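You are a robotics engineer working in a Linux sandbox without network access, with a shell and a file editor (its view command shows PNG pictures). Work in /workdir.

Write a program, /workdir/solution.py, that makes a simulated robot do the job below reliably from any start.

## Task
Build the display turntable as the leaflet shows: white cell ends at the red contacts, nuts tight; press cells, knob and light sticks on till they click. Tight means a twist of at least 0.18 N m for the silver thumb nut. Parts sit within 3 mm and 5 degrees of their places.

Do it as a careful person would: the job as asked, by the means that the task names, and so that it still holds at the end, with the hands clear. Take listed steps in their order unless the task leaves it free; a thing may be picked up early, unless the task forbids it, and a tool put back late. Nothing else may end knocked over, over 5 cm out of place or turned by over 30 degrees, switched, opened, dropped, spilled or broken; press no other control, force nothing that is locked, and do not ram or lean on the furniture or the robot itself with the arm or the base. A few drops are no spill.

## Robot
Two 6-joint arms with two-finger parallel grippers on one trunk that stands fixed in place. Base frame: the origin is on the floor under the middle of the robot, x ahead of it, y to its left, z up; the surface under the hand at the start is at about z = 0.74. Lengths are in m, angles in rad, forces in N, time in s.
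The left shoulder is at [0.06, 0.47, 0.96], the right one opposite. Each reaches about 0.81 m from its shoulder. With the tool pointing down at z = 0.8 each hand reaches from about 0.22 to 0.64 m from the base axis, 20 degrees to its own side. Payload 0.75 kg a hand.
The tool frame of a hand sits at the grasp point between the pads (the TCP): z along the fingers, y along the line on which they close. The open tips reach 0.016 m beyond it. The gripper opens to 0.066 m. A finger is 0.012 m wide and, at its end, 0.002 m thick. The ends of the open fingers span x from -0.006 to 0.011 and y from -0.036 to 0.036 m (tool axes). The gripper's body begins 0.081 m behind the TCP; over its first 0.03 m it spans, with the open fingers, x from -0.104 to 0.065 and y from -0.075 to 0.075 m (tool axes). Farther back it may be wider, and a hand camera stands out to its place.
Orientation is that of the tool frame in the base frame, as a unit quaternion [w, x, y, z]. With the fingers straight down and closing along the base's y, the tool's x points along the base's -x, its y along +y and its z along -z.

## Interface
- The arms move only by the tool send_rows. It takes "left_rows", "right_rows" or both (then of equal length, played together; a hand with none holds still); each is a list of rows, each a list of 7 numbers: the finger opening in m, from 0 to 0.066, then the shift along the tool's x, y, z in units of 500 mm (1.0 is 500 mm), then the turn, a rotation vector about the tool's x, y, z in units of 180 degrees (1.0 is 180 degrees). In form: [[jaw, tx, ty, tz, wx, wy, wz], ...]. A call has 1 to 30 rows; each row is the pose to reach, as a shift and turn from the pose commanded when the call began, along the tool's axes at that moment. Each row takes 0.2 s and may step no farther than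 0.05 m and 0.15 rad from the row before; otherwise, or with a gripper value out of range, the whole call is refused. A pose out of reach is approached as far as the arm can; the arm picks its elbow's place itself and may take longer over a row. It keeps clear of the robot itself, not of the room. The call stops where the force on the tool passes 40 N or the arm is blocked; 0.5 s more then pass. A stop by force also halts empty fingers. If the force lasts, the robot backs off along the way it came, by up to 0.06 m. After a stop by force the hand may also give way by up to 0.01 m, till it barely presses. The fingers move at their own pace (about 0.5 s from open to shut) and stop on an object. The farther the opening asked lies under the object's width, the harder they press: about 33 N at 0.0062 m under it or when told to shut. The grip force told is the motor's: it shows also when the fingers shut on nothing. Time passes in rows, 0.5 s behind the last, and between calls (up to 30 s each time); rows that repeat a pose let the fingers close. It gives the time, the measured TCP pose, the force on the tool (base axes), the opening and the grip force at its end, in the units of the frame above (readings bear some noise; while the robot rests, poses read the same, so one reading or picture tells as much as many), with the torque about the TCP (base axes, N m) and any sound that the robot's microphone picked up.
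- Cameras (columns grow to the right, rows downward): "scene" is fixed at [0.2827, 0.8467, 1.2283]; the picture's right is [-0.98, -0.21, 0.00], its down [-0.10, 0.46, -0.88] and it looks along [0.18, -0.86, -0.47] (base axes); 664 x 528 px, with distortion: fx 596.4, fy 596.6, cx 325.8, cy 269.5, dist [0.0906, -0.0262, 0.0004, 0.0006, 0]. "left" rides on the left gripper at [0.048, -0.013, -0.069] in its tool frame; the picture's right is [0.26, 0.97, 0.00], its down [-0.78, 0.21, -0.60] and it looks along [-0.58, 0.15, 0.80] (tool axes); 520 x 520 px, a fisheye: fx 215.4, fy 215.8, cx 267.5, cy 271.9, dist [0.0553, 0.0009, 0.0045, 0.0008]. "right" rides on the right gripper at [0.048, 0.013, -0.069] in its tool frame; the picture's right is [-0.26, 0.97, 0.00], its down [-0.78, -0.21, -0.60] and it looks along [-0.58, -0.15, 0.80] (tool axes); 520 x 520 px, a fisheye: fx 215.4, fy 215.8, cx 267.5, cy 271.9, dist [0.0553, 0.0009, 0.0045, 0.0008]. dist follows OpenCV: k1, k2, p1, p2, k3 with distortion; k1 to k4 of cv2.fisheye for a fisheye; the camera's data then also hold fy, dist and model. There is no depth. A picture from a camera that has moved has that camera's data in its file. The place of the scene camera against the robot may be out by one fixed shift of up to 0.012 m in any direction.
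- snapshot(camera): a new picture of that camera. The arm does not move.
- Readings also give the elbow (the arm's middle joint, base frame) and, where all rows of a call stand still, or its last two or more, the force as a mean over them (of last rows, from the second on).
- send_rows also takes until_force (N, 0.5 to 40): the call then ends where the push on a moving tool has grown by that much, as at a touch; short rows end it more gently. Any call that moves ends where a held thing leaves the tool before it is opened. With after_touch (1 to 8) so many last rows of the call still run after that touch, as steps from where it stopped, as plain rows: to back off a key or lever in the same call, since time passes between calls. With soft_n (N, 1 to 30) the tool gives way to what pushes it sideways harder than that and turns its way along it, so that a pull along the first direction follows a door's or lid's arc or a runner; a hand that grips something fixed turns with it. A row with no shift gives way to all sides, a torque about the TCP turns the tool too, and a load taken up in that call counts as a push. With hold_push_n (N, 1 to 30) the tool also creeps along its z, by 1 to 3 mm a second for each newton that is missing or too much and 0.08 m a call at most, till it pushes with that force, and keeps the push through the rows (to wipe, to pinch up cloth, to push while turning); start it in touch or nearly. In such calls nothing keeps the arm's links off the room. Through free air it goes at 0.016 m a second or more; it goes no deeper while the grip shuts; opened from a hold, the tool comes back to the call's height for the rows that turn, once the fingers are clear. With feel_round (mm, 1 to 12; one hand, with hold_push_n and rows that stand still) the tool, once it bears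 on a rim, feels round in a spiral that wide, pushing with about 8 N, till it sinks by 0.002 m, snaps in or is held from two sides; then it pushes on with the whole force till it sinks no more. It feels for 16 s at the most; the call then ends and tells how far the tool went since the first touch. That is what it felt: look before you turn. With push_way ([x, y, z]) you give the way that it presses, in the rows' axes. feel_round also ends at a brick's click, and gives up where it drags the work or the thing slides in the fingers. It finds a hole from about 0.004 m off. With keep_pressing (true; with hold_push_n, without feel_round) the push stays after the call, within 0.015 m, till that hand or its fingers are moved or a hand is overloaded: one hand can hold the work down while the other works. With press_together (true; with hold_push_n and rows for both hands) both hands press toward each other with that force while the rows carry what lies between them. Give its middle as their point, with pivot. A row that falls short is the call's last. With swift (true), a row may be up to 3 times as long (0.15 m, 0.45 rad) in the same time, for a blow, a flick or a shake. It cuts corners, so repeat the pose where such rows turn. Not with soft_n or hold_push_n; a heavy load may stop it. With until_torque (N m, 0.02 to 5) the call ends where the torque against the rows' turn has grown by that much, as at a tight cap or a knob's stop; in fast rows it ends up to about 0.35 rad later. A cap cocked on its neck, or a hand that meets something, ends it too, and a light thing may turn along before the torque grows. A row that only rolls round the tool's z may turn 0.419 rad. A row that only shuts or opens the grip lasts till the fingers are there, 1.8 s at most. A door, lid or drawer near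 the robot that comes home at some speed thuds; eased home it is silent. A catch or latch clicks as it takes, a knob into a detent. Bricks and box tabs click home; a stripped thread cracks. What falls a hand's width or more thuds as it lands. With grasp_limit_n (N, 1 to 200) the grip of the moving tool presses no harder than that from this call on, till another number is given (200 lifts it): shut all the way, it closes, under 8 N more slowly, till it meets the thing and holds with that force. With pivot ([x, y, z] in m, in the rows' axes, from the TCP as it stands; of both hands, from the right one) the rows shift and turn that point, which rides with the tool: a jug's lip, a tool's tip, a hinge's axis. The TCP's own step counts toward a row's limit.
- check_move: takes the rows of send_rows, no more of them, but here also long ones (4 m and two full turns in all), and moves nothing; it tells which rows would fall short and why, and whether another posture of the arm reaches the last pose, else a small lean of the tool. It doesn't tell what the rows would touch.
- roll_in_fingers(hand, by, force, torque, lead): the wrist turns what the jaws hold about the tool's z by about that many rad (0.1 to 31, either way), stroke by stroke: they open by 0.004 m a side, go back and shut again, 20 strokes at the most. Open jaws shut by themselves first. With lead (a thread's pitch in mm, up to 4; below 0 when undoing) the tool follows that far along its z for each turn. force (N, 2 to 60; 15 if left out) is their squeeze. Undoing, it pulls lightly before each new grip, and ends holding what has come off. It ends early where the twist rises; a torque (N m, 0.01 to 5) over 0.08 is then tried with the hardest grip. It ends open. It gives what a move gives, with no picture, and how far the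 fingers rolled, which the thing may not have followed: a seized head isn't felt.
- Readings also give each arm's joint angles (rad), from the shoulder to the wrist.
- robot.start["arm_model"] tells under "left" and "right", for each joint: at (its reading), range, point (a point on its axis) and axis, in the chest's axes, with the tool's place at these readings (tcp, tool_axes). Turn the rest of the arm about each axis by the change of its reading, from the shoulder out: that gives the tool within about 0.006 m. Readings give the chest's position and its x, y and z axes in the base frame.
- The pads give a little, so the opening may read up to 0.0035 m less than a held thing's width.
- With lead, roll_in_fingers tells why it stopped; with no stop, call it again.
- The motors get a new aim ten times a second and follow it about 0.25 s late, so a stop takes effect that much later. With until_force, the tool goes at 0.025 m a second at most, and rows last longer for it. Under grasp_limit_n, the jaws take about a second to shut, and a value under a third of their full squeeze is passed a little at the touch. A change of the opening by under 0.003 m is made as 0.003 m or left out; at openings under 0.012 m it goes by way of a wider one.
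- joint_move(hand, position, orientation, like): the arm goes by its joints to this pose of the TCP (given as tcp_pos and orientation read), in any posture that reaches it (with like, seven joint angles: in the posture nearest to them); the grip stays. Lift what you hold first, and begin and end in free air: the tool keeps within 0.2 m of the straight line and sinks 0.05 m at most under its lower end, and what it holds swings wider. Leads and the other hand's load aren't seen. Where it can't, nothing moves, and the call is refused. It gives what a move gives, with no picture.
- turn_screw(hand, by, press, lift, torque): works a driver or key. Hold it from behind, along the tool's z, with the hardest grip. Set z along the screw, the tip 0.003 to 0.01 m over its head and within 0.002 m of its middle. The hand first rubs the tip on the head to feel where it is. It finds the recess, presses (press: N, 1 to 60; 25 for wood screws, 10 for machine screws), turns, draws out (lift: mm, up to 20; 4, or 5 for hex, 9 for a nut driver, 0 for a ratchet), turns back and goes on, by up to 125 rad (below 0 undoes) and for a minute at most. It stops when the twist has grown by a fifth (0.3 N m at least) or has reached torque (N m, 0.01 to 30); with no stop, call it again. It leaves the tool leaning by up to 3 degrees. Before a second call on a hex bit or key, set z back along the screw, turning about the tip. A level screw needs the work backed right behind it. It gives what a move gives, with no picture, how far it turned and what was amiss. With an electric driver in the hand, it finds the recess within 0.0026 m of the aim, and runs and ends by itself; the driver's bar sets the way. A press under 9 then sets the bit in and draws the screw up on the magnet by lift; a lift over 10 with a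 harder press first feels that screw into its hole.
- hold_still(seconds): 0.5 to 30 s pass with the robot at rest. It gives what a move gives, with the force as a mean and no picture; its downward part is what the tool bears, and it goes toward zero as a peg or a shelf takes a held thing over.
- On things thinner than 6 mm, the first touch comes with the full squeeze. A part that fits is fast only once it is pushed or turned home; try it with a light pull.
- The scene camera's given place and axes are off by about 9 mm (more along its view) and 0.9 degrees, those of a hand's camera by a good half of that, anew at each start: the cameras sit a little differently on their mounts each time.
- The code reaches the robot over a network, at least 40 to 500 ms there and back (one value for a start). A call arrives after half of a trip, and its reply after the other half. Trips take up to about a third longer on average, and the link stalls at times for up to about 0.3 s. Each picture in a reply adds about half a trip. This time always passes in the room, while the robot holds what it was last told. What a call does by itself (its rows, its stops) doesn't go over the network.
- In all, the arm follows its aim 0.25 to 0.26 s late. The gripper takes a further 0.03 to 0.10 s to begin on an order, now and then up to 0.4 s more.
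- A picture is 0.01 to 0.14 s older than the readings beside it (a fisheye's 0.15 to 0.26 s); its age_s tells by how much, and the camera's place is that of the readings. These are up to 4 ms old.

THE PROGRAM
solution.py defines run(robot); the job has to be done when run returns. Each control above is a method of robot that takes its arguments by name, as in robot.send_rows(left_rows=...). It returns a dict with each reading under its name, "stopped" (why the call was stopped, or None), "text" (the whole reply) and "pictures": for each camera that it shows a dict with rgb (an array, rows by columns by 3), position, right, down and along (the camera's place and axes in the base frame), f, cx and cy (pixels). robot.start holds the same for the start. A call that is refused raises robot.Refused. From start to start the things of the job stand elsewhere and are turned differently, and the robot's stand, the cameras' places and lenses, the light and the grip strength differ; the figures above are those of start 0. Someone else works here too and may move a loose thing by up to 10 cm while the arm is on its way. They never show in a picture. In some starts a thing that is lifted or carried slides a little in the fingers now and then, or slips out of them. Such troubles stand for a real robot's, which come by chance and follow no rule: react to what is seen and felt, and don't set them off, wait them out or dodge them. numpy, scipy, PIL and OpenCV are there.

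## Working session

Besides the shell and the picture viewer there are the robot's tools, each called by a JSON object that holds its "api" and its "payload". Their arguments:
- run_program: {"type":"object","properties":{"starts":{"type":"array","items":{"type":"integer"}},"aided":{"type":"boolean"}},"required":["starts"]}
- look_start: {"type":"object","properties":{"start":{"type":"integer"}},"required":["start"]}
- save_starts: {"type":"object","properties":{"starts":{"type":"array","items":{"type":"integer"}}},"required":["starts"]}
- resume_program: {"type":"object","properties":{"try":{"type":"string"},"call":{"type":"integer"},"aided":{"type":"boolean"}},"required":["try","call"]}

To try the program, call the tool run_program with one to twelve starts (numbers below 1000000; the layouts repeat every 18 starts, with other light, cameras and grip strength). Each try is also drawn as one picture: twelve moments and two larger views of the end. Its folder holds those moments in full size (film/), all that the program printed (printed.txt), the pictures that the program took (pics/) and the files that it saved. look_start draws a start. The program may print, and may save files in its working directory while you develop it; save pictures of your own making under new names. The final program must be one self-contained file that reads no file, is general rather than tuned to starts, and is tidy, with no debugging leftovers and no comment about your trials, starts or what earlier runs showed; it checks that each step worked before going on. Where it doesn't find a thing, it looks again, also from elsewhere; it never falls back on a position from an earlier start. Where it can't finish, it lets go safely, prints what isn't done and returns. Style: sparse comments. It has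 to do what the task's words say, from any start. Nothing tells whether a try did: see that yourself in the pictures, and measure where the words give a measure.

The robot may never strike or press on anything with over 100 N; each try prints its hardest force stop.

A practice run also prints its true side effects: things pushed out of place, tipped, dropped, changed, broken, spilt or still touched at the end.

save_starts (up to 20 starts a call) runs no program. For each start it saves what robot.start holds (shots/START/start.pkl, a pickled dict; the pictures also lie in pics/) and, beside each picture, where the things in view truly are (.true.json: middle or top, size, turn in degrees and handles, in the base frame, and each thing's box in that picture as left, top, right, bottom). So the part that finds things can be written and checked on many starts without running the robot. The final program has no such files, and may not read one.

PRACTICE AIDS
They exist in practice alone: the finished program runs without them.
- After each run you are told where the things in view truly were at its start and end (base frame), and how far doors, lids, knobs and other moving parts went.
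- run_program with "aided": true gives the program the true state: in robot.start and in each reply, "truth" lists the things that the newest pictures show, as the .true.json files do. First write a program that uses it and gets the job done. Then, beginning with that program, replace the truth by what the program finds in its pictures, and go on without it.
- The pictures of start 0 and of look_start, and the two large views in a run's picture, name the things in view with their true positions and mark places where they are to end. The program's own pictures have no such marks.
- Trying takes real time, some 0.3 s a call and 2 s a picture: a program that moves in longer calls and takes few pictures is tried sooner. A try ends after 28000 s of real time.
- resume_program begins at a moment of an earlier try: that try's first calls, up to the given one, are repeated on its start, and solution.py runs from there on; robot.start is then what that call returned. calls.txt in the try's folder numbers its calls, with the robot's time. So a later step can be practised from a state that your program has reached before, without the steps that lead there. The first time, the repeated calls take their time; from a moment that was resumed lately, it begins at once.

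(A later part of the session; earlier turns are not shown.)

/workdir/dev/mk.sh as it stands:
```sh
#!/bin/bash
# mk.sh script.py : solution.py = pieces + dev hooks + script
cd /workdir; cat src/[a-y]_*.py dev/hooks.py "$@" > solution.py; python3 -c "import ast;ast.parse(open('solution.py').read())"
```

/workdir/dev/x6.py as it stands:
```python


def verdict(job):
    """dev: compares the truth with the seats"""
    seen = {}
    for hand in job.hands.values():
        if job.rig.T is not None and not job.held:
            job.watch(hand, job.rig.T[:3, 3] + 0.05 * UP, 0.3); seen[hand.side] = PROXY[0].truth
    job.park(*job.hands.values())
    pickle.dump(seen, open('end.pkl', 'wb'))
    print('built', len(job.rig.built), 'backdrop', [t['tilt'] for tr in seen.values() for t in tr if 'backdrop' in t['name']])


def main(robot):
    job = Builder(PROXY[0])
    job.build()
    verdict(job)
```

```bash
cd /workdir; grep -h -A1 -E " pinch .* 0\.0(625|816) " runs/05[5-7]*/notes.txt | cut -c1-150; sed -n '/^146@.*case cell/,/RECOVERED/p' runs/057_start70/notes.txt | cut -c1-160
```

```text
1715@3243 pinch motor right tilt 0.0672 lean 0.0625 [0.0 -0.0 -1.0] 28 0.806 [0.1 -0.1 -1.6]
1719@3249   gripped [-1.3 -1.1 -1.1] 27
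--
2309@4279 pinch light stick left tilt 91 lean 28 [0.5 0.0 -0.9] 16 0.0816 [2.3 4.1 -0.9]
2314@4284   gripped [2.3 2.5 -1.7] 0
--
2555@4803 pinch light stick left tilt 180 lean 42 [0.7 0.0 -0.7] 16 0.0625 [1.8 -5.0 0.5]
2558@4807   gripped [-0.3 0.6 0.2] 0
146@285 #### case cell
146@285 stance [0.396 -0.0194] 123 0 0.421
150@295 pick cell 0.853 104 [-1.8 -0.7 -1.7] lean 2 skew 0 right
156@302   gripped [-0.0 -0.2 0.1] 49.2
158@308 TROUBLE INJECTED at 19 of 30 
169@321   suspect cell [397.5 -176.1 757.0] 2 1
175@330 found cell 0.76@398,-178,755
175@330 ADOPT cell [398.5 -177.7 754.6] tilt 89 true off [4.5 1.3 -10.4] tilt 11
178@342 pick cell 0.561 103 [-3.5 1.5 0.8] lean 2.21 skew 0 right
182@347   gripped [-0.4 0.5 -1.8] 49.2
186@354   in hand 0.437 86 [-0.7 -0.4 -4.1] [0.0 1.9 0.0]
186@354   in hand 0.494 72 [0.4 -0.6 -7.8] [0.9 2.8 -0.0]
186@354   base 0.773 515 [-0.4 -0.4 -0.1]
190@359   peck [-1.9 -0.3 22.0] [-0.3 -1.2 13.9] 1.3
191@360     sink [1.0 -0.3 9.2] 2.4
195@364     sink [0.7 -0.3 7.8] 12.4
199@369     sink [0.6 -0.3 7.8] 13
200@375   wiggle [0.3 -0.9 7.6]
204@379     sink [0.3 -0.8 7.7] 13.9
206@389   wiggle [0.1 -1.0 7.6]
210@393     sink [0.3 -0.9 7.5] 13.4
212@406   wiggle [0.1 -0.2 7.4]
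216@411     sink [0.2 -0.1 7.5] 12.1
219@428   wiggle [0.3 0.5 7.7]
223@432     sink [0.5 0.6 7.8] 9.5
226@434   in hand 0.541 72 [1.9 -0.3 0.3] [-0.1 0.3 -1.6]
226@434   base 0.761 534 [-0.1 -0.2 0.1]
230@440   peck [-1.5 0.5 20.3] [-0.7 -0.0 14.1] 2.5
231@441     sink [0.3 -1.1 8.3] 2
235@445     sink [0.6 -0.7 7.1] 11.9
239@450     sink [0.5 -0.7 7.1] 12.4
240@455   wiggle [0.4 -0.9 7.1]
244@460     sink [0.4 -0.8 7.0] 11.8
246@470   wiggle [0.2 -1.0 7.1]
250@474     sink [0.4 -0.9 7.0] 11.3
252@487   wiggle [0.4 -0.4 7.0]
256@492     sink [0.5 -0.1 6.9] 11.1
259@508   wiggle [0.5 0.4 6.9]
263@513     sink [0.5 0.4 7.0] 12.5
266@515   in hand 0.573 66 [1.4 -0.1 0.3] [-0.4 0.2 -0.9]
266@515   base 0.752 528 [-0.5 -0.6 -0.1]
270@520   peck [-3.6 -1.6 19.2] [-1.4 -2.0 14.1] 0.7
271@522     sink [-0.0 -1.5 8.5] 1.8
273@524     sink [0.7 -0.3 6.4] 9.3
277@528     sink [0.8 -0.3 6.6] 12.5
278@534   wiggle [0.6 -0.5 6.6]
282@538     sink [0.6 -0.5 6.6] 11.8
284@548   wiggle [0.4 -0.6 6.5]
288@553     sink [0.5 -0.6 6.5] 12.2
290@566   wiggle [0.8 0.2 6.6]
294@570     sink [0.8 0.2 6.6] 12.3
297@587   wiggle [1.0 1.1 6.6]
301@591     sink [0.9 1.1 6.7] 10.3
304@594   in hand 0.642 67 [2.3 -0.4 0.6] [0.1 -0.1 -2.4]
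304@594   base 0.748 539 [-1.1 -1.4 -0.0]
306@597   peck [-2.1 0.7 22.4] [-0.8 0.4 14.0] 2.4
307@598     sink [0.4 -0.8 7.7] 2.6
311@602     sink [1.0 -0.2 6.0] 12.1
315@607     sink [0.9 -0.3 6.0] 12.9
316@613   wiggle [0.7 -0.6 6.2]
320@617     sink [0.7 -0.6 6.1] 11.6
322@627   wiggle [0.8 -0.4 6.2]
326@632     sink [0.7 -0.4 6.0] 12.2
328@645   wiggle [1.0 0.1 6.3]
332@649     sink [0.9 0.2 6.3] 10.4
   #334 send_rows: stopped in row 15 (right hand): the held thing left the tool; the commanded pose is now the measured one
334@660 TROUBLE stopped in row 15 (right hand): the held thing left the tool; the commanded pose is now the measured one 
345@672   suspect cell [441.0 -81.4 759.0] 1 0
351@680 found cell 0.86@435,-83,767
351@680 ADOPT cell [435.3 -82.7 767.4] tilt 90.4 true off [3.3 0.3 -3.6] tilt 25
354@690 pick cell 0.935 83 [0.1 0.7 -0.2] lean 2.04 skew 0 right
359@697   gripped [-0.6 0.0 -0.8] 49.2
363@702   in hand 0.618 74 [0.2 -0.7 -0.9] [-0.1 0.5 0.0]
363@702   base 0.786 531 [0.1 -0.5 -0.3]
365@704   peck [0.1 -0.1 21.6] [0.2 0.3 13.5] 2.2
366@706     sink [0.6 0.4 8.1] 2.4
368@708     sink [0.9 0.4 5.9] 7
369@709     sink [0.6 0.1 3.9] 7.5
370@710     sink [0.8 0.4 1.6] 8.6
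   #373 send_rows: heard: snap
373@713     sink [0.5 -0.3 0.1] 8.9
== 374 t=714 entered
378@719 #### RECOVERED cell
```

```bash
cd /workdir; rm -rf dev/src_058; cp -r src dev/src_058; dev/mk.sh dev/x6.py
```

```text
(no output)
```

{"api": "run_program", "payload": {"starts": [83,84,85,86,87,88,89,90,91,92,93,94], "aided": true}}

```text
start 83: the program ran to its end; ended at 1843 s after 1159 calls; force stops 0; side effects: none; picture: runs/058_start83/film.png
truly, at the start (base frame, m): turntable base middle [0.406, -0.069, 0.77], turned 144.0 degrees; gear motor middle [0.39, -0.346, 0.757], turned -1.0 degrees; green gear middle [0.466, -0.269, 0.754], turned -91.0 degrees; blue gear middle [0.391, -0.268, 0.754], turned -91.0 degrees; orange gear middle [0.549, -0.27, 0.768], turned -91.0 degrees; plywood deck middle [0.455, 0.215, 0.763], turned -90.0 degrees; red wheel middle [0.29, 0.305, 0.751], turned -90.0 degrees; red wheel middle [0.29, 0.245, 0.751], turned -90.0 degrees; red wheel middle [0.29, 0.185, 0.751], turned -90.0 degrees; red wheel middle [0.29, 0.125, 0.751], turned -90.0 degrees; round platter middle [0.567, -0.488, 0.764], turned -9.0 degrees; green backdrop middle [0.573, 0.215, 0.794], turned -90.0 degrees; round cell middle [0.31, -0.3, 0.757], turned -91.0 degrees; round cell middle [0.308, -0.4, 0.757], turned -91.0 degrees; silver thumb nut middle [0.335, 0.305, 0.752], turned -90.0 degrees; silver thumb nut middle [0.335, 0.245, 0.752], turned -90.0 degrees
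truly, at the end (base frame, m): turntable base middle [0.367, -0.052, 0.77], turned 86.0 degrees; plywood deck middle [0.368, -0.053, 0.794], turned 86.0 degrees; round platter middle [0.369, -0.052, 0.817], turned 61.0 degrees; green backdrop middle [0.296, -0.048, 0.841], turned -95.0 degrees; round cell middle [0.34, -0.118, 0.764], turned 85.0 degrees; round cell middle [0.384, -0.121, 0.763], turned 86.0 degrees; silver thumb nut middle [0.428, -0.147, 0.799], turned -131.0 degrees; silver thumb nut middle [0.292, -0.137, 0.799], turned -87.0 degrees; silver thumb nut middle [0.306, 0.043, 0.799], turned -137.0 degrees; silver thumb nut middle [0.442, 0.033, 0.799], turned -123.0 degrees; speed knob middle [0.441, -0.018, 0.803], turned -34.0 degrees; light stick middle [0.375, 0.035, 0.825], turned -64.0 degrees; light stick middle [0.362, -0.141, 0.825], turned -167.0 degrees; gear tray middle [0.43, -0.351, 0.747], turned -91.0 degrees; deck tray middle [0.424, 0.215, 0.753], turned -90.0 degrees
91@198 TROUBLE stopped in row 18 (right hand): the held thing left the tool; the commanded pose is now the measured one 
723@1164 TROUBLE the nut has left the fingers 
1123@1778 TROUBLE the backdrop is not home yet 
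The turntable is built.
built 20 backdrop [2, 2]

start 84: the program ran to its end; ended at 1503 s after 980 calls; force stops 0; side effects: none; picture: runs/058_start84/film.png
truly, at the start (base frame, m): turntable base middle [0.49, 0.033, 0.77], turned 93.0 degrees; gear motor middle [0.417, -0.27, 0.757], turned -101.0 degrees; green gear middle [0.51, -0.172, 0.754], turned -90.0 degrees; blue gear middle [0.435, -0.172, 0.754], turned -90.0 degrees; orange gear middle [0.593, -0.172, 0.768], turned -90.0 degrees; plywood deck middle [0.518, 0.315, 0.763], turned -91.0 degrees; red wheel middle [0.356, 0.409, 0.751], turned -91.0 degrees; red wheel middle [0.354, 0.349, 0.751], turned -91.0 degrees; red wheel middle [0.353, 0.29, 0.751], turned -91.0 degrees; red wheel middle [0.351, 0.23, 0.751], turned -91.0 degrees; round platter middle [0.617, -0.316, 0.766], turned 79.0 degrees; green backdrop middle [0.636, 0.312, 0.794], turned -91.0 degrees; round cell middle [0.354, -0.205, 0.757], turned -90.0 degrees; round cell middle [0.354, -0.305, 0.757], turned -90.0 degrees; silver thumb nut middle [0.401, 0.408, 0.752], turned -91.0 degrees; silver thumb nut middle [0.399, 0.348, 0.752], turned -91.0 degrees
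truly, at the end (base frame, m): turntable base middle [0.362, 0.045, 0.77], turned -93.0 degrees; gear motor middle [0.354, -0.022, 0.759], turned -3.0 degrees; plywood deck middle [0.362, 0.045, 0.794], turned -94.0 degrees; round platter middle [0.363, 0.045, 0.817], turned 123.0 degrees; green backdrop middle [0.437, 0.04, 0.841], turned -94.0 degrees; silver thumb nut middle [0.435, 0.131, 0.799], turned -145.0 degrees; silver thumb nut middle [0.3, 0.139, 0.799], turned -159.0 degrees; silver thumb nut middle [0.289, -0.041, 0.799], turned -152.0 degrees; silver thumb nut middle [0.425, -0.049, 0.799], turned 173.0 degrees; speed knob middle [0.29, 0.01, 0.803], turned -16.0 degrees; light stick middle [0.368, 0.133, 0.825], turned -79.0 degrees; light stick middle [0.357, -0.042, 0.825], turned 175.0 degrees; deck tray middle [0.488, 0.316, 0.753], turned -91.0 degrees; gear tray middle [0.475, -0.255, 0.747], turned -90.0 degrees
The turntable is built.
built 20 backdrop [0, 0]

start 85: the program ran to its end; ended at 1862 s after 1063 calls; force stops 0; side effects: none; picture: runs/058_start85/film.png
truly, at the start (base frame, m): turntable base middle [0.414, -0.065, 0.77], turned -159.0 degrees; gear motor middle [0.429, -0.389, 0.757], turned 115.0 degrees; green gear middle [0.475, -0.262, 0.754], turned -94.0 degrees; blue gear middle [0.4, -0.257, 0.754], turned -94.0 degrees; orange gear middle [0.558, -0.268, 0.768], turned -94.0 degrees; plywood deck middle [0.455, 0.215, 0.763], turned -90.0 degrees; red wheel middle [0.29, 0.305, 0.751], turned -90.0 degrees; red wheel middle [0.29, 0.245, 0.751], turned -90.0 degrees; red wheel middle [0.29, 0.185, 0.751], turned -90.0 degrees; red wheel middle [0.29, 0.125, 0.751], turned -90.0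 degrees; round platter middle [0.614, -0.419, 0.761], turned -57.0 degrees; green backdrop middle [0.573, 0.215, 0.794], turned -90.0 degrees; round cell middle [0.317, -0.283, 0.757], turned -94.0 degrees; round cell middle [0.31, -0.383, 0.757], turned -94.0 degrees; silver thumb nut middle [0.335, 0.305, 0.752], turned -90.0 degrees; silver thumb nut middle [0.335, 0.245, 0.752], turned -90.0 degrees
truly, at the end (base frame, m): turntable base middle [0.361, -0.042, 0.77], turned 88.0 degrees; plywood deck middle [0.362, -0.042, 0.794], turned 88.0 degrees; round platter middle [0.362, -0.042, 0.817], turned 3.0 degrees; green backdrop middle [0.29, -0.041, 0.841], turned -92.0 degrees; round cell middle [0.381, -0.111, 0.763], turned 87.0 degrees; round cell middle [0.338, -0.11, 0.763], turned 87.0 degrees; silver thumb nut middle [0.427, -0.134, 0.799], turned -152.0 degrees; silver thumb nut middle [0.291, -0.131, 0.799], turned -78.0 degrees; silver thumb nut middle [0.296, 0.049, 0.799], turned -131.0 degrees; silver thumb nut middle [0.432, 0.046, 0.799], turned -117.0 degrees; speed knob middle [0.433, -0.004, 0.803], turned 42.0 degrees; light stick middle [0.364, 0.046, 0.825], turned -76.0 degrees; light stick middle [0.359, -0.13, 0.825], turned -166.0 degrees; gear tray middle [0.434, -0.342, 0.747], turned -94.0 degrees; deck tray middle [0.424, 0.216, 0.753], turned -90.0 degrees
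357@651 TROUBLE the thumb nut has slipped 
The turntable is built.
built 20 backdrop [2, 2]

start 86: the program ran to its end; ended at 543 s after 360 calls; force stops 0; side effects: none; picture: runs/058_start86/film.png
truly, at the start (base frame, m): turntable base middle [0.452, 0.127, 0.77], turned -114.0 degrees; gear motor middle [0.385, -0.15, 0.757], turned 0.0 degrees; green gear middle [0.46, -0.072, 0.754], turned -90.0 degrees; blue gear middle [0.385, -0.072, 0.754], turned -90.0 degrees; orange gear middle [0.543, -0.072, 0.768], turned -90.0 degrees; plywood deck middle [0.477, 0.415, 0.763], turned -91.0 degrees; red wheel middle [0.314, 0.508, 0.751], turned -91.0 degrees; red wheel middle [0.313, 0.448, 0.751], turned -91.0 degrees; red wheel middle [0.311, 0.388, 0.751], turned -91.0 degrees; red wheel middle [0.31, 0.328, 0.751], turned -91.0 degrees; round platter middle [0.547, -0.215, 0.767], turned -13.0 degrees; green backdrop middle [0.595, 0.412, 0.794], turned -91.0 degrees; round cell middle [0.304, -0.105, 0.757], turned -90.0 degrees; round cell middle [0.304, -0.205, 0.757], turned -90.0 degrees; silver thumb nut middle [0.359, 0.507, 0.752], turned -91.0 degrees; silver thumb nut middle [0.358, 0.447, 0.752], turned -91.0 degrees
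truly, at the end (base frame, m): turntable base middle [0.388, 0.13, 0.77], turned -4.0 degrees; gear motor middle [0.455, 0.12, 0.759], turned 86.0 degrees; green gear middle [0.46, -0.072, 0.754], turned -90.0 degrees; blue gear middle [0.385, -0.072, 0.754], turned -90.0 degrees; orange gear middle [0.543, -0.072, 0.768], turned -90.0 degrees; plywood deck middle [0.477, 0.415, 0.763], turned -91.0 degrees; red wheel middle [0.314, 0.508, 0.751], turned -91.0 degrees; red wheel middle [0.313, 0.448, 0.751], turned -91.0 degrees; red wheel middle [0.311, 0.388, 0.751], turned -91.0 degrees; red wheel middle [0.31, 0.328, 0.751], turned -91.0 degrees; round platter middle [0.547, -0.215, 0.767], turned -13.0 degrees; green backdrop middle [0.595, 0.412, 0.794], turned -91.0 degrees; round cell middle [0.322, 0.157, 0.763], turned -4.0 degrees; round cell middle [0.318, 0.113, 0.764], turned -4.0 degrees; silver thumb nut middle [0.359, 0.507, 0.752], turned -91.0 degrees; silver thumb nut middle [0.358, 0.447, 0.752], turned -91.0 degrees
173@293 TROUBLE a pose was out of reach 
287@455 TROUBLE the base is out of reach 
298@472 TROUBLE the base is out of reach 
306@479 TROUBLE the base is out of reach 
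314@487 TROUBLE the base is out of reach 
322@494 TROUBLE the base is out of reach 
330@502 TROUBLE the base is out of reach 
338@509 TROUBLE the base is out of reach 
346@517 TROUBLE the base is out of reach 
GAVE UP: the base is out of reach. Not fitted: orange gear, blue gear, green gear, deck, thumb nut, thumb nut, thumb nut, thumb nut, wheel, wheel, wheel, wheel, knob, platter, light stick, light stick, backdrop.
built 3 backdrop [0, 0]

start 87: the program ran to its end; ended at 1790 s after 1032 calls; force stops 0; side effects: none; picture: runs/058_start87/film.png
truly, at the start (base frame, m): turntable base middle [0.567, 0.026, 0.77], turned 31.0 degrees; gear motor middle [0.485, -0.25, 0.757], turned 0.0 degrees; green gear middle [0.56, -0.172, 0.754], turned -90.0 degrees; blue gear middle [0.485, -0.172, 0.754], turned -90.0 degrees; orange gear middle [0.643, -0.172, 0.768], turned -90.0 degrees; plywood deck middle [0.555, 0.315, 0.763], turned -90.0 degrees; red wheel middle [0.39, 0.405, 0.751], turned -90.0 degrees; red wheel middle [0.39, 0.345, 0.751], turned -90.0 degrees; red wheel middle [0.39, 0.285, 0.751], turned -90.0 degrees; red wheel middle [0.39, 0.225, 0.751], turned -90.0 degrees; round platter middle [0.701, -0.355, 0.763], turned -168.0 degrees; green backdrop middle [0.673, 0.315, 0.794], turned -90.0 degrees; round cell middle [0.404, -0.205, 0.757], turned -90.0 degrees; round cell middle [0.404, -0.305, 0.757], turned -90.0 degrees; silver thumb nut middle [0.435, 0.405, 0.752], turned -90.0 degrees; silver thumb nut middle [0.435, 0.345, 0.752], turned -90.0 degrees
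truly, at the end (base frame, m): turntable base middle [0.379, 0.015, 0.77], turned -92.0 degrees; plywood deck middle [0.378, 0.016, 0.794], turned -92.0 degrees; round platter middle [0.378, 0.015, 0.817], turned -125.0 degrees; green backdrop middle [0.454, 0.013, 0.841], turned -93.0 degrees; round cell middle [0.359, 0.084, 0.763], turned -93.0 degrees; round cell middle [0.403, 0.082, 0.763], turned -92.0 degrees; silver thumb nut middle [0.45, 0.103, 0.799], turned -147.0 degrees; silver thumb nut middle [0.314, 0.108, 0.799], turned -160.0 degrees; silver thumb nut middle [0.308, -0.072, 0.799], turned -122.0 degrees; silver thumb nut middle [0.444, -0.077, 0.799], turned -123.0 degrees; speed knob middle [0.307, -0.021, 0.803], turned -74.0 degrees; light stick middle [0.375, -0.072, 0.825], turned -120.0 degrees; light stick middle [0.382, 0.104, 0.825], turned -152.0 degrees; deck tray middle [0.523, 0.317, 0.753], turned -90.0 degrees; gear tray middle [0.525, -0.255, 0.747], turned -90.0 degrees
The turntable is built.
built 20 backdrop [2, 2]

start 88: the program ran to its end; ended at 1728 s after 1039 calls; force stops 0; side effects: none; picture: runs/058_start88/film.png
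truly, at the start (base frame, m): turntable base middle [0.478, -0.027, 0.77], turned 150.0 degrees; gear motor middle [0.402, -0.288, 0.757], turned 29.0 degrees; green gear middle [0.45, -0.222, 0.754], turned -88.0 degrees; blue gear middle [0.375, -0.225, 0.754], turned -88.0 degrees; orange gear middle [0.533, -0.218, 0.768], turned -88.0 degrees; plywood deck middle [0.455, 0.265, 0.763], turned -90.0 degrees; red wheel middle [0.29, 0.355, 0.751], turned -90.0 degrees; red wheel middle [0.29, 0.295, 0.751], turned -90.0 degrees; red wheel middle [0.29, 0.235, 0.751], turned -90.0 degrees; red wheel middle [0.29, 0.175, 0.751], turned -90.0 degrees; round platter middle [0.576, -0.416, 0.764], turned -41.0 degrees; green backdrop middle [0.573, 0.265, 0.794], turned -90.0 degrees; round cell middle [0.295, -0.262, 0.757], turned -88.0 degrees; round cell middle [0.299, -0.362, 0.757], turned -88.0 degrees; silver thumb nut middle [0.335, 0.355, 0.752], turned -90.0 degrees; silver thumb nut middle [0.335, 0.295, 0.752], turned -90.0 degrees
truly, at the end (base frame, m): turntable base middle [0.359, 0.01, 0.77], turned -91.0 degrees; gear motor middle [0.353, -0.057, 0.759], turned -1.0 degrees; plywood deck middle [0.358, 0.011, 0.794], turned -91.0 degrees; round platter middle [0.359, 0.011, 0.817], turned 16.0 degrees; green backdrop middle [0.434, 0.008, 0.841], turned -91.0 degrees; silver thumb nut middle [0.429, 0.098, 0.799], turned -133.0 degrees; silver thumb nut middle [0.293, 0.101, 0.799], turned -154.0 degrees; silver thumb nut middle [0.289, -0.079, 0.799], turned -168.0 degrees; silver thumb nut middle [0.425, -0.082, 0.799], turned 177.0 degrees; speed knob middle [0.287, -0.028, 0.803], turned 137.0 degrees; light stick middle [0.36, 0.098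, 0.825], turned -49.0 degrees; light stick middle [0.356, -0.078, 0.825], turned 168.0 degrees; gear tray middle [0.417, -0.306, 0.747], turned -88.0 degrees; deck tray middle [0.422, 0.265, 0.753], turned -90.0 degrees
1003@1667 TROUBLE the backdrop is not home yet 
The turntable is built.
built 20 backdrop [2, 2]

start 89: the program ran to its end; ended at 2020 s after 1089 calls; force stops 0; side effects: none; picture: runs/058_start89/film.png
truly, at the start (base frame, m): turntable base middle [0.526, 0.035, 0.77], turned -63.0 degrees; gear motor middle [0.435, -0.25, 0.757], turned 0.0 degrees; green gear middle [0.51, -0.172, 0.754], turned -90.0 degrees; blue gear middle [0.435, -0.172, 0.754], turned -90.0 degrees; orange gear middle [0.593, -0.172, 0.768], turned -90.0 degrees; plywood deck middle [0.505, 0.315, 0.763], turned -90.0 degrees; red wheel middle [0.34, 0.405, 0.751], turned -90.0 degrees; red wheel middle [0.34, 0.345, 0.751], turned -90.0 degrees; red wheel middle [0.34, 0.285, 0.751], turned -90.0 degrees; red wheel middle [0.34, 0.225, 0.751], turned -90.0 degrees; round platter middle [0.62, -0.351, 0.766], turned 177.0 degrees; green backdrop middle [0.623, 0.315, 0.794], turned -90.0 degrees; round cell middle [0.354, -0.205, 0.757], turned -90.0 degrees; round cell middle [0.354, -0.305, 0.757], turned -90.0 degrees; silver thumb nut middle [0.385, 0.405, 0.752], turned -90.0 degrees; silver thumb nut middle [0.385, 0.345, 0.752], turned -90.0 degrees
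truly, at the end (base frame, m): turntable base middle [0.36, 0.052, 0.77], turned -96.0 degrees; gear motor middle [0.35, -0.014, 0.759], turned -6.0 degrees; green gear middle [0.397, -0.01, 0.774], turned -62.0 degrees; plywood deck middle [0.36, 0.053, 0.794], turned -96.0 degrees; round platter middle [0.359, 0.053, 0.817], turned -128.0 degrees; green backdrop middle [0.435, 0.044, 0.841], turned -96.0 degrees; round cell middle [0.345, 0.122, 0.763], turned -96.0 degrees; round cell middle [0.389, 0.118, 0.763], turned -95.0 degrees; silver thumb nut middle [0.301, 0.149, 0.799], turned -145.0 degrees; silver thumb nut middle [0.437, 0.135, 0.799], turned -147.0 degrees; silver thumb nut middle [0.284, -0.031, 0.799], turned -161.0 degrees; silver thumb nut middle [0.419, -0.044, 0.799], turned 107.0 degrees; speed knob middle [0.286, 0.02, 0.803], turned -35.0 degrees; light stick middle [0.369, 0.14, 0.825], turned -65.0 degrees; light stick middle [0.351, -0.035, 0.825], turned 177.0 degrees; deck tray middle [0.475, 0.315, 0.753], turned -90.0 degrees
599@1105 TROUBLE stopped in row 5 (left hand): the held thing left the tool; the commanded pose is now the measured one 
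The turntable is built.
built 20 backdrop [2, 2]

start 90: the program ran to its end; ended at 1778 s after 1088 calls; force stops 0; side effects: none; picture: runs/058_start90/film.png
truly, at the start (base frame, m): turntable base middle [0.47, 0.032, 0.77], turned -87.0 degrees; gear motor middle [0.435, -0.25, 0.757], turned 0.0 degrees; green gear middle [0.51, -0.172, 0.754], turned -90.0 degrees; blue gear middle [0.435, -0.172, 0.754], turned -90.0 degrees; orange gear middle [0.593, -0.172, 0.768], turned -90.0 degrees; plywood deck middle [0.516, 0.316, 0.763], turned -92.0 degrees; red wheel middle [0.354, 0.411, 0.751], turned -92.0 degrees; red wheel middle [0.352, 0.351, 0.751], turned -92.0 degrees; red wheel middle [0.35, 0.291, 0.751], turned -92.0 degrees; red wheel middle [0.349, 0.231, 0.751], turned -92.0 degrees; round platter middle [0.562, -0.329, 0.767], turned 91.0 degrees; green backdrop middle [0.634, 0.313, 0.794], turned -92.0 degrees; round cell middle [0.354, -0.205, 0.757], turned -90.0 degrees; round cell middle [0.354, -0.305, 0.757], turned -90.0 degrees; silver thumb nut middle [0.399, 0.41, 0.752], turned -92.0 degrees; silver thumb nut middle [0.397, 0.35, 0.752], turned -92.0 degrees
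truly, at the end (base frame, m): turntable base middle [0.367, 0.061, 0.77], turned -92.0 degrees; gear motor middle [0.361, -0.007, 0.759], turned -2.0 degrees; plywood deck middle [0.367, 0.062, 0.794], turned -92.0 degrees; round platter middle [0.368, 0.062, 0.817], turned 133.0 degrees; green backdrop middle [0.442, 0.058, 0.841], turned -92.0 degrees; round cell middle [0.348, 0.13, 0.763], turned -93.0 degrees; round cell middle [0.392, 0.128, 0.763], turned -92.0 degrees; silver thumb nut middle [0.439, 0.148, 0.799], turned -139.0 degrees; silver thumb nut middle [0.303, 0.153, 0.799], turned -158.0 degrees; silver thumb nut middle [0.296, -0.027, 0.799], turned -151.0 degrees; silver thumb nut middle [0.432, -0.032, 0.799], turned -172.0 degrees; speed knob middle [0.295, 0.024, 0.803], turned -32.0 degrees; light stick middle [0.37, 0.15, 0.825], turned -87.0 degrees; light stick middle [0.364, -0.028, 0.826], turned -167.0 degrees; deck tray middle [0.486, 0.317, 0.753], turned -92.0 degrees; gear tray middle [0.475, -0.255, 0.747], turned -90.0 degrees
102@214 TROUBLE stopped in row 5 (left hand): the arm was blocked; the commanded pose is now the measured one 
1051@1717 TROUBLE the backdrop is not home yet 
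The turntable is built.
built 20 backdrop [2, 2]

start 91: the program ran to its end; ended at 1873 s after 1256 calls; force stops 0; side effects: none; picture: runs/058_start91/film.png
truly, at the start (base frame, m): turntable base middle [0.556, 0.069, 0.77], turned -103.0 degrees; gear motor middle [0.485, -0.2, 0.757], turned 0.0 degrees; green gear middle [0.56, -0.122, 0.754], turned -90.0 degrees; blue gear middle [0.485, -0.122, 0.754], turned -90.0 degrees; orange gear middle [0.643, -0.122, 0.768], turned -90.0 degrees; plywood deck middle [0.555, 0.365, 0.763], turned -90.0 degrees; red wheel middle [0.39, 0.455, 0.751], turned -90.0 degrees; red wheel middle [0.39, 0.395, 0.751], turned -90.0 degrees; red wheel middle [0.39, 0.335, 0.751], turned -90.0 degrees; red wheel middle [0.39, 0.275, 0.751], turned -90.0 degrees; round platter middle [0.669, -0.299, 0.766], turned 172.0 degrees; green backdrop middle [0.673, 0.365, 0.794], turned -90.0 degrees; round cell middle [0.404, -0.155, 0.757], turned -90.0 degrees; round cell middle [0.404, -0.255, 0.757], turned -90.0 degrees; silver thumb nut middle [0.435, 0.455, 0.752], turned -90.0 degrees; silver thumb nut middle [0.435, 0.395, 0.752], turned -90.0 degrees
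truly, at the end (base frame, m): turntable base middle [0.385, 0.045, 0.77], turned -90.0 degrees; gear motor middle [0.38, -0.022, 0.759], turned 0.0 degrees; plywood deck middle [0.386, 0.045, 0.794], turned -91.0 degrees; round platter middle [0.386, 0.046, 0.817], turned -142.0 degrees; green backdrop middle [0.462, 0.044, 0.841], turned -91.0 degrees; round cell middle [0.408, 0.113, 0.763], turned -90.0 degrees; silver thumb nut middle [0.453, -0.045, 0.799], turned -141.0 degrees; silver thumb nut middle [0.454, 0.135, 0.799], turned -137.0 degrees; silver thumb nut middle [0.318, 0.136, 0.799], turned -159.0 degrees; silver thumb nut middle [0.317, -0.044, 0.799], turned -149.0 degrees; speed knob middle [0.316, 0.006, 0.803], turned -59.0 degrees; light stick middle [0.387, 0.133, 0.825], turned -90.0 degrees; light stick middle [0.386, -0.043, 0.825], turned -177.0 degrees; deck tray middle [0.522, 0.366, 0.753], turned -90.0 degrees; gear tray middle [0.525, -0.205, 0.747], turned -90.0 degrees
907@1352 TROUBLE the thumb nut cannot be picked up 
The turntable is built.
built 20 backdrop [2, 2]

start 92: the program ran to its end; ended at 1622 s after 1043 calls; force stops 0; side effects: none; picture: runs/058_start92/film.png
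truly, at the start (base frame, m): turntable base middle [0.426, 0.034, 0.77], turned 13.0 degrees; gear motor middle [0.397, -0.248, 0.757], turned -2.0 degrees; green gear middle [0.474, -0.172, 0.754], turned -92.0 degrees; blue gear middle [0.399, -0.17, 0.754], turned -92.0 degrees; orange gear middle [0.557, -0.175, 0.768], turned -92.0 degrees; plywood deck middle [0.457, 0.315, 0.763], turned -92.0 degrees; red wheel middle [0.295, 0.41, 0.751], turned -92.0 degrees; red wheel middle [0.293, 0.35, 0.751], turned -92.0 degrees; red wheel middle [0.291, 0.29, 0.751], turned -92.0 degrees; red wheel middle [0.29, 0.23, 0.751], turned -92.0 degrees; round platter middle [0.591, -0.35, 0.765], turned 13.0 degrees; green backdrop middle [0.575, 0.312, 0.794], turned -92.0 degrees; round cell middle [0.317, -0.2, 0.757], turned -92.0 degrees; round cell middle [0.314, -0.3, 0.757], turned -92.0 degrees; silver thumb nut middle [0.34, 0.409, 0.752], turned -92.0 degrees; silver thumb nut middle [0.338, 0.349, 0.752], turned -92.0 degrees
truly, at the end (base frame, m): turntable base middle [0.356, 0.051, 0.77], turned -91.0 degrees; gear motor middle [0.349, -0.016, 0.759], turned -2.0 degrees; green gear middle [0.397, -0.008, 0.774], turned -62.0 degrees; plywood deck middle [0.355, 0.052, 0.794], turned -91.0 degrees; round platter middle [0.355, 0.052, 0.817], turned 73.0 degrees; green backdrop middle [0.43, 0.049, 0.841], turned -91.0 degrees; round cell middle [0.335, 0.12, 0.763], turned -92.0 degrees; round cell middle [0.379, 0.119, 0.763], turned -92.0 degrees; silver thumb nut middle [0.29, 0.143, 0.799], turned -158.0 degrees; silver thumb nut middle [0.426, 0.14, 0.799], turned -136.0 degrees; silver thumb nut middle [0.285, -0.037, 0.799], turned -150.0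 degrees; silver thumb nut middle [0.421, -0.04, 0.799], turned -135.0 degrees; speed knob middle [0.284, 0.014, 0.803], turned -56.0 degrees; light stick middle [0.357, 0.14, 0.825], turned -61.0 degrees; light stick middle [0.352, -0.036, 0.825], turned 164.0 degrees; deck tray middle [0.427, 0.316, 0.753], turned -92.0 degrees
917@1404 TROUBLE the left hand cannot reach [ 0.35 -0.04  0.85] 
927@1430 TROUBLE the left hand cannot reach [ 0.35 -0.04  0.85] 
937@1457 TROUBLE the left hand cannot reach [ 0.35 -0.04  0.85] 
947@1484 TROUBLE the left hand cannot reach [ 0.35 -0.04  0.85] 
The turntable is built.
built 20 backdrop [2, 2]

start 93: the program ran to its end; ended at 1414 s after 932 calls; force stops 0; side effects: none; picture: runs/058_start93/film.png
truly, at the start (base frame, m): turntable base middle [0.398, 0.08, 0.77], turned -39.0 degrees; gear motor middle [0.417, -0.203, 0.757], turned 98.0 degrees; green gear middle [0.461, -0.117, 0.754], turned -89.0 degrees; blue gear middle [0.386, -0.118, 0.754], turned -89.0 degrees; orange gear middle [0.544, -0.115, 0.768], turned -89.0 degrees; plywood deck middle [0.452, 0.368, 0.763], turned -89.0 degrees; red wheel middle [0.285, 0.454, 0.751], turned -89.0 degrees; red wheel middle [0.287, 0.394, 0.751], turned -89.0 degrees; red wheel middle [0.288, 0.334, 0.751], turned -89.0 degrees; red wheel middle [0.289, 0.274, 0.751], turned -89.0 degrees; round platter middle [0.54, -0.242, 0.767], turned -101.0 degrees; green backdrop middle [0.57, 0.37, 0.794], turned -89.0 degrees; round cell middle [0.305, -0.152, 0.757], turned -89.0 degrees; round cell middle [0.307, -0.252, 0.757], turned -89.0 degrees; silver thumb nut middle [0.33, 0.455, 0.752], turned -89.0 degrees; silver thumb nut middle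 [0.332, 0.395, 0.752], turned -89.0 degrees
truly, at the end (base frame, m): turntable base middle [0.359, 0.063, 0.77], turned -91.0 degrees; plywood deck middle [0.358, 0.064, 0.794], turned -91.0 degrees; red wheel middle [0.358, 0.109, 0.798], turned -1.0 degrees; round platter middle [0.359, 0.064, 0.817], turned -73.0 degrees; green backdrop middle [0.433, 0.064, 0.841], turned -91.0 degrees; round cell middle [0.338, 0.132, 0.763], turned -92.0 degrees; round cell middle [0.382, 0.131, 0.763], turned -91.0 degrees; silver thumb nut middle [0.428, 0.152, 0.799], turned -163.0 degrees; silver thumb nut middle [0.292, 0.154, 0.799], turned -151.0 degrees; silver thumb nut middle [0.29, -0.026, 0.799], turned -151.0 degrees; silver thumb nut middle [0.426, -0.028, 0.799], turned -170.0 degrees; speed knob middle [0.288, 0.025, 0.803], turned -113.0 degrees; light stick middle [0.36, 0.152, 0.825], turned -61.0 degrees; light stick middle [0.357, -0.024, 0.825], turned 149.0 degrees; deck tray middle [0.422, 0.367, 0.753], turned -89.0 degrees; gear tray middle [0.427, -0.2, 0.747], turned -89.0 degrees
The turntable is built.
built 20 backdrop [0, 0]

start 94: the program ran to its end; ended at 1644 s after 968 calls; force stops 0; side effects: none; picture: runs/058_start94/film.png
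truly, at the start (base frame, m): turntable base middle [0.508, 0.022, 0.77], turned -178.0 degrees; gear motor middle [0.49, -0.343, 0.757], turned -145.0 degrees; green gear middle [0.521, -0.219, 0.754], turned -90.0 degrees; blue gear middle [0.446, -0.219, 0.754], turned -90.0 degrees; orange gear middle [0.604, -0.218, 0.768], turned -90.0 degrees; plywood deck middle [0.505, 0.265, 0.763], turned -90.0 degrees; red wheel middle [0.34, 0.355, 0.751], turned -90.0 degrees; red wheel middle [0.34, 0.295, 0.751], turned -90.0 degrees; red wheel middle [0.34, 0.235, 0.751], turned -90.0 degrees; red wheel middle [0.34, 0.175, 0.751], turned -90.0 degrees; round platter middle [0.662, -0.373, 0.763], turned -155.0 degrees; green backdrop middle [0.623, 0.265, 0.794], turned -90.0 degrees; round cell middle [0.366, -0.253, 0.757], turned -90.0 degrees; round cell middle [0.366, -0.353, 0.757], turned -90.0 degrees; silver thumb nut middle [0.385, 0.355, 0.752], turned -90.0 degrees; silver thumb nut middle [0.385, 0.295, 0.752], turned -90.0 degrees
truly, at the end (base frame, m): turntable base middle [0.36, 0.017, 0.77], turned -91.0 degrees; gear motor middle [0.354, -0.05, 0.759], turned -1.0 degrees; plywood deck middle [0.361, 0.018, 0.794], turned -91.0 degrees; round platter middle [0.361, 0.017, 0.817], turned -96.0 degrees; green backdrop middle [0.437, 0.015, 0.841], turned -91.0 degrees; silver thumb nut middle [0.294, 0.108, 0.799], turned -157.0 degrees; silver thumb nut middle [0.43, 0.105, 0.799], turned -136.0 degrees; silver thumb nut middle [0.29, -0.072, 0.799], turned 145.0 degrees; silver thumb nut middle [0.426, -0.075, 0.799], turned 177.0 degrees; speed knob middle [0.29, -0.021, 0.803], turned -50.0 degrees; light stick middle [0.359, -0.071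, 0.825], turned -107.0 degrees; light stick middle [0.363, 0.105, 0.825], turned -148.0 degrees; gear tray middle [0.487, -0.302, 0.747], turned -90.0 degrees; deck tray middle [0.476, 0.264, 0.753], turned -90.0 degrees
68@171 TROUBLE stopped in row 4 (left hand): the arm was blocked; the commanded pose is now the measured one 
The turntable is built.
built 20 backdrop [2, 2]
```

```bash
cd /workdir; grep -E "stance|haul|handle|TROUBLE|lane|==" runs/058_start86/notes.txt | cut -c1-150 | head -40; echo ---92; sed -n '/done 16/,/done 18/p' runs/058_start92/notes.txt | cut -c1-150 | head -30;  echo ---90; grep -B6 -A6 "TROUBLE stopped" runs/058_start90/notes.txt | cut -c1-150; echo ---94;  grep -B6 -A6 "TROUBLE stopped" runs/058_start94/notes.txt | cut -c1-150
```

```text
59@136 lane (-0.0277 0.276) 0.216 0.284 0.264
== 59 t=136 explored
59@136 stance [0.359 0.0938] -90.4 0.0903 4.22
65@150 handle left [0.1 -0.7 -0.7] 5.6 0.0392
78@164 after haul [-2.3 1.4 -0.3] -0.671
85@175 handle left [1.0 -0.9 0.0] 13.7 23.8
91@182 handle right [-0.7 -1.1 -0.7] 13.7 24
102@195 after haul [-7.7 -1.8 -0.0] 2.58
== 120 t=221 entered
== 126 t=227 done 0
126@227 stance [0.359 0.0938] 89.6 0.398 20.6
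133@239 handle left [0.6 0.5 -0.1] 13.4 23.9
138@244 handle right [-0.6 -0.3 -0.9] 13.4 23.7
155@265 after haul [0.8 -3.3 -0.0] -1.07
160@276 handle left [0.2 0.4 -2.3] 13.7 23.8
164@281 handle right [0.4 0.1 2.4] 13.7 23.9
173@293 TROUBLE a pose was out of reach 
190@318 stance [0.361 0.0959] 88.2 0.462 1.13
195@327 handle left [0.3 -0.2 0.7] 13.4 24.1
199@332 handle right [-0.1 -0.3 -0.8] 13.4 24
208@341 after haul [0.3 2.4 -0.7] -0.495
== 228 t=373 entered
== 232 t=378 done 1
232@378 stance [0.361 0.0965] 87.7 0.461 0.478
== 254 t=413 entered
== 258 t=417 done 2
258@417 stance [0.359 0.124] -89.2 4.02 13.7
264@427 handle left [-0.8 0.5 -0.9] 13.7 23.9
269@433 handle right [-0.1 -0.3 -0.8] 13.7 23.8
287@455 after haul [4.6 4.0 -0.5] 1.23
287@455 TROUBLE the base is out of reach 
298@472 stance [0.36 0.124] -91.3 4.04 14
298@472 TROUBLE the base is out of reach 
306@479 stance [0.36 0.124] -91.4 4.05 14
306@479 TROUBLE the base is out of reach 
314@487 stance [0.36 0.124] -91.3 4.04 14.1
314@487 TROUBLE the base is out of reach 
322@494 stance [0.36 0.124] -91.4 4.05 14
322@494 TROUBLE the base is out of reach 
330@502 stance [0.36 0.124] -91.4 4.05 14.1
---92
== 846 t=1311 done 16
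850@1320 pick light stick 0.836 99 [0.3 1.0 0.5] lean 0.0631 skew 0 left
853@1325   gripped [0.1 -0.4 -3.0] 14.3
857@1333   in hand 0.669 58 [-0.2 0.1 0.9] [-0.2 -0.6 -0.0]
857@1333   base 0.591 123 [0.6 -0.7 0.7]
861@1338   peck [0.2 -0.1 11.3] [0.2 -0.2 7.8] 2.9
862@1339     rub [0.2 -0.2 7.3]
863@1340     rub [0.9 -0.0 6.3]
864@1341     rub [1.4 0.1 6.1]
868@1345     sink [0.1 -0.6 4.2] 9.6
872@1349     sink [0.1 -0.6 3.9] 10.2
873@1350   push 9 [0.1 -0.6 3.8] [1.0 -0.8 10.3]
874@1351   push 13 [-0.2 -0.3 2.8] [1.2 -1.5 13.8]
   #875 send_rows: heard: snap
875@1352   push 17 [-1.2 0.7 -0.9] [3.6 -3.2 16.4]
== 876 t=1353 entered
== 880 t=1357 done 17
883@1363 pick light stick 0.901 104 [0.9 -0.7 -0.1] lean 8 skew 0 left
888@1370   gripped [1.3 -0.1 0.8] 14.4
892@1379   in hand 0.861 68 [-0.8 0.5 0.2] [-0.6 -0.9 0.6]
892@1379   base 0.647 221 [0.9 -0.4 -0.2]
895@1383   peck [-0.7 0.4 11.9] [-0.4 -0.5 6.8] 5.2
896@1384     rub [-0.5 -0.4 6.6]
897@1384     rub [0.7 -0.2 6.1]
898@1385     rub [1.9 -0.2 5.7]
899@1386     rub [1.5 -0.4 5.5]
900@1387     rub [1.0 -0.2 5.5]
901@1388     rub [0.9 -0.2 5.5]
902@1389     rub [-1.3 -0.2 5.2]
903@1390     rub [-2.5 -0.0 5.3]
---90
== 86 t=186 entered
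92@193   check 0.748 143 [-0.2 -0.3 0.9] [0.9 -0.9 0.3]
== 92 t=193 done 0
92@193 stance [0.392 -0.00989] -12.1 0 21.5
98@208 handle left [-0.1 0.7 -1.0] 5.6 7.97
   #102 send_rows: stopped in row 5 (left hand): the arm was blocked; the commanded pose is now the measured one
102@214 TROUBLE stopped in row 5 (left hand): the arm was blocked; the commanded pose is now the measured one 
116@232 stance [0.393 -0.00769] -13.6 0.011 10.7
123@242 handle left [-0.3 0.5 -2.2] 5.6 4.06
133@254 after haul [-2.7 -2.6 -0.9] -1.13
139@266 handle left [0.3 0.1 -1.1] 13.5 23.9
145@274 handle right [1.0 0.6 -0.7] 13.5 24
161@295 after haul [-2.0 -1.0 -0.0] 1.56
---94
55@133 found knob 1.04@450,-420,744
58@150 lane (-0.177 0.131) 0.264 0.314 0.321
== 58 t=150 explored
58@150 stance [0.381 -0.0741] -179 0 2.02
64@165 handle left [-0.7 1.1 -2.6] 5.6 20
   #68 send_rows: stopped in row 4 (left hand): the arm was blocked; the commanded pose is now the measured one
68@171 TROUBLE stopped in row 4 (left hand): the arm was blocked; the commanded pose is now the measured one 
82@188 stance [0.382 -0.0723] -178 0 0.0785
86@198 pick motor 0.787 160 [-1.2 0.2 -0.6] lean 0.0446 skew 0 right
91@206   gripped [0.4 0.7 -1.8] 27
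95@214   in hand 0.65 167 [-0.1 -0.0 -0.9] [-0.3 -0.0 0.1]
95@214   base 0.74 582 [-1.1 0.7 -0.7]
99@220   peck [-0.1 -0.6 10.4] [-0.7 -0.0 3.3] 1.6
```

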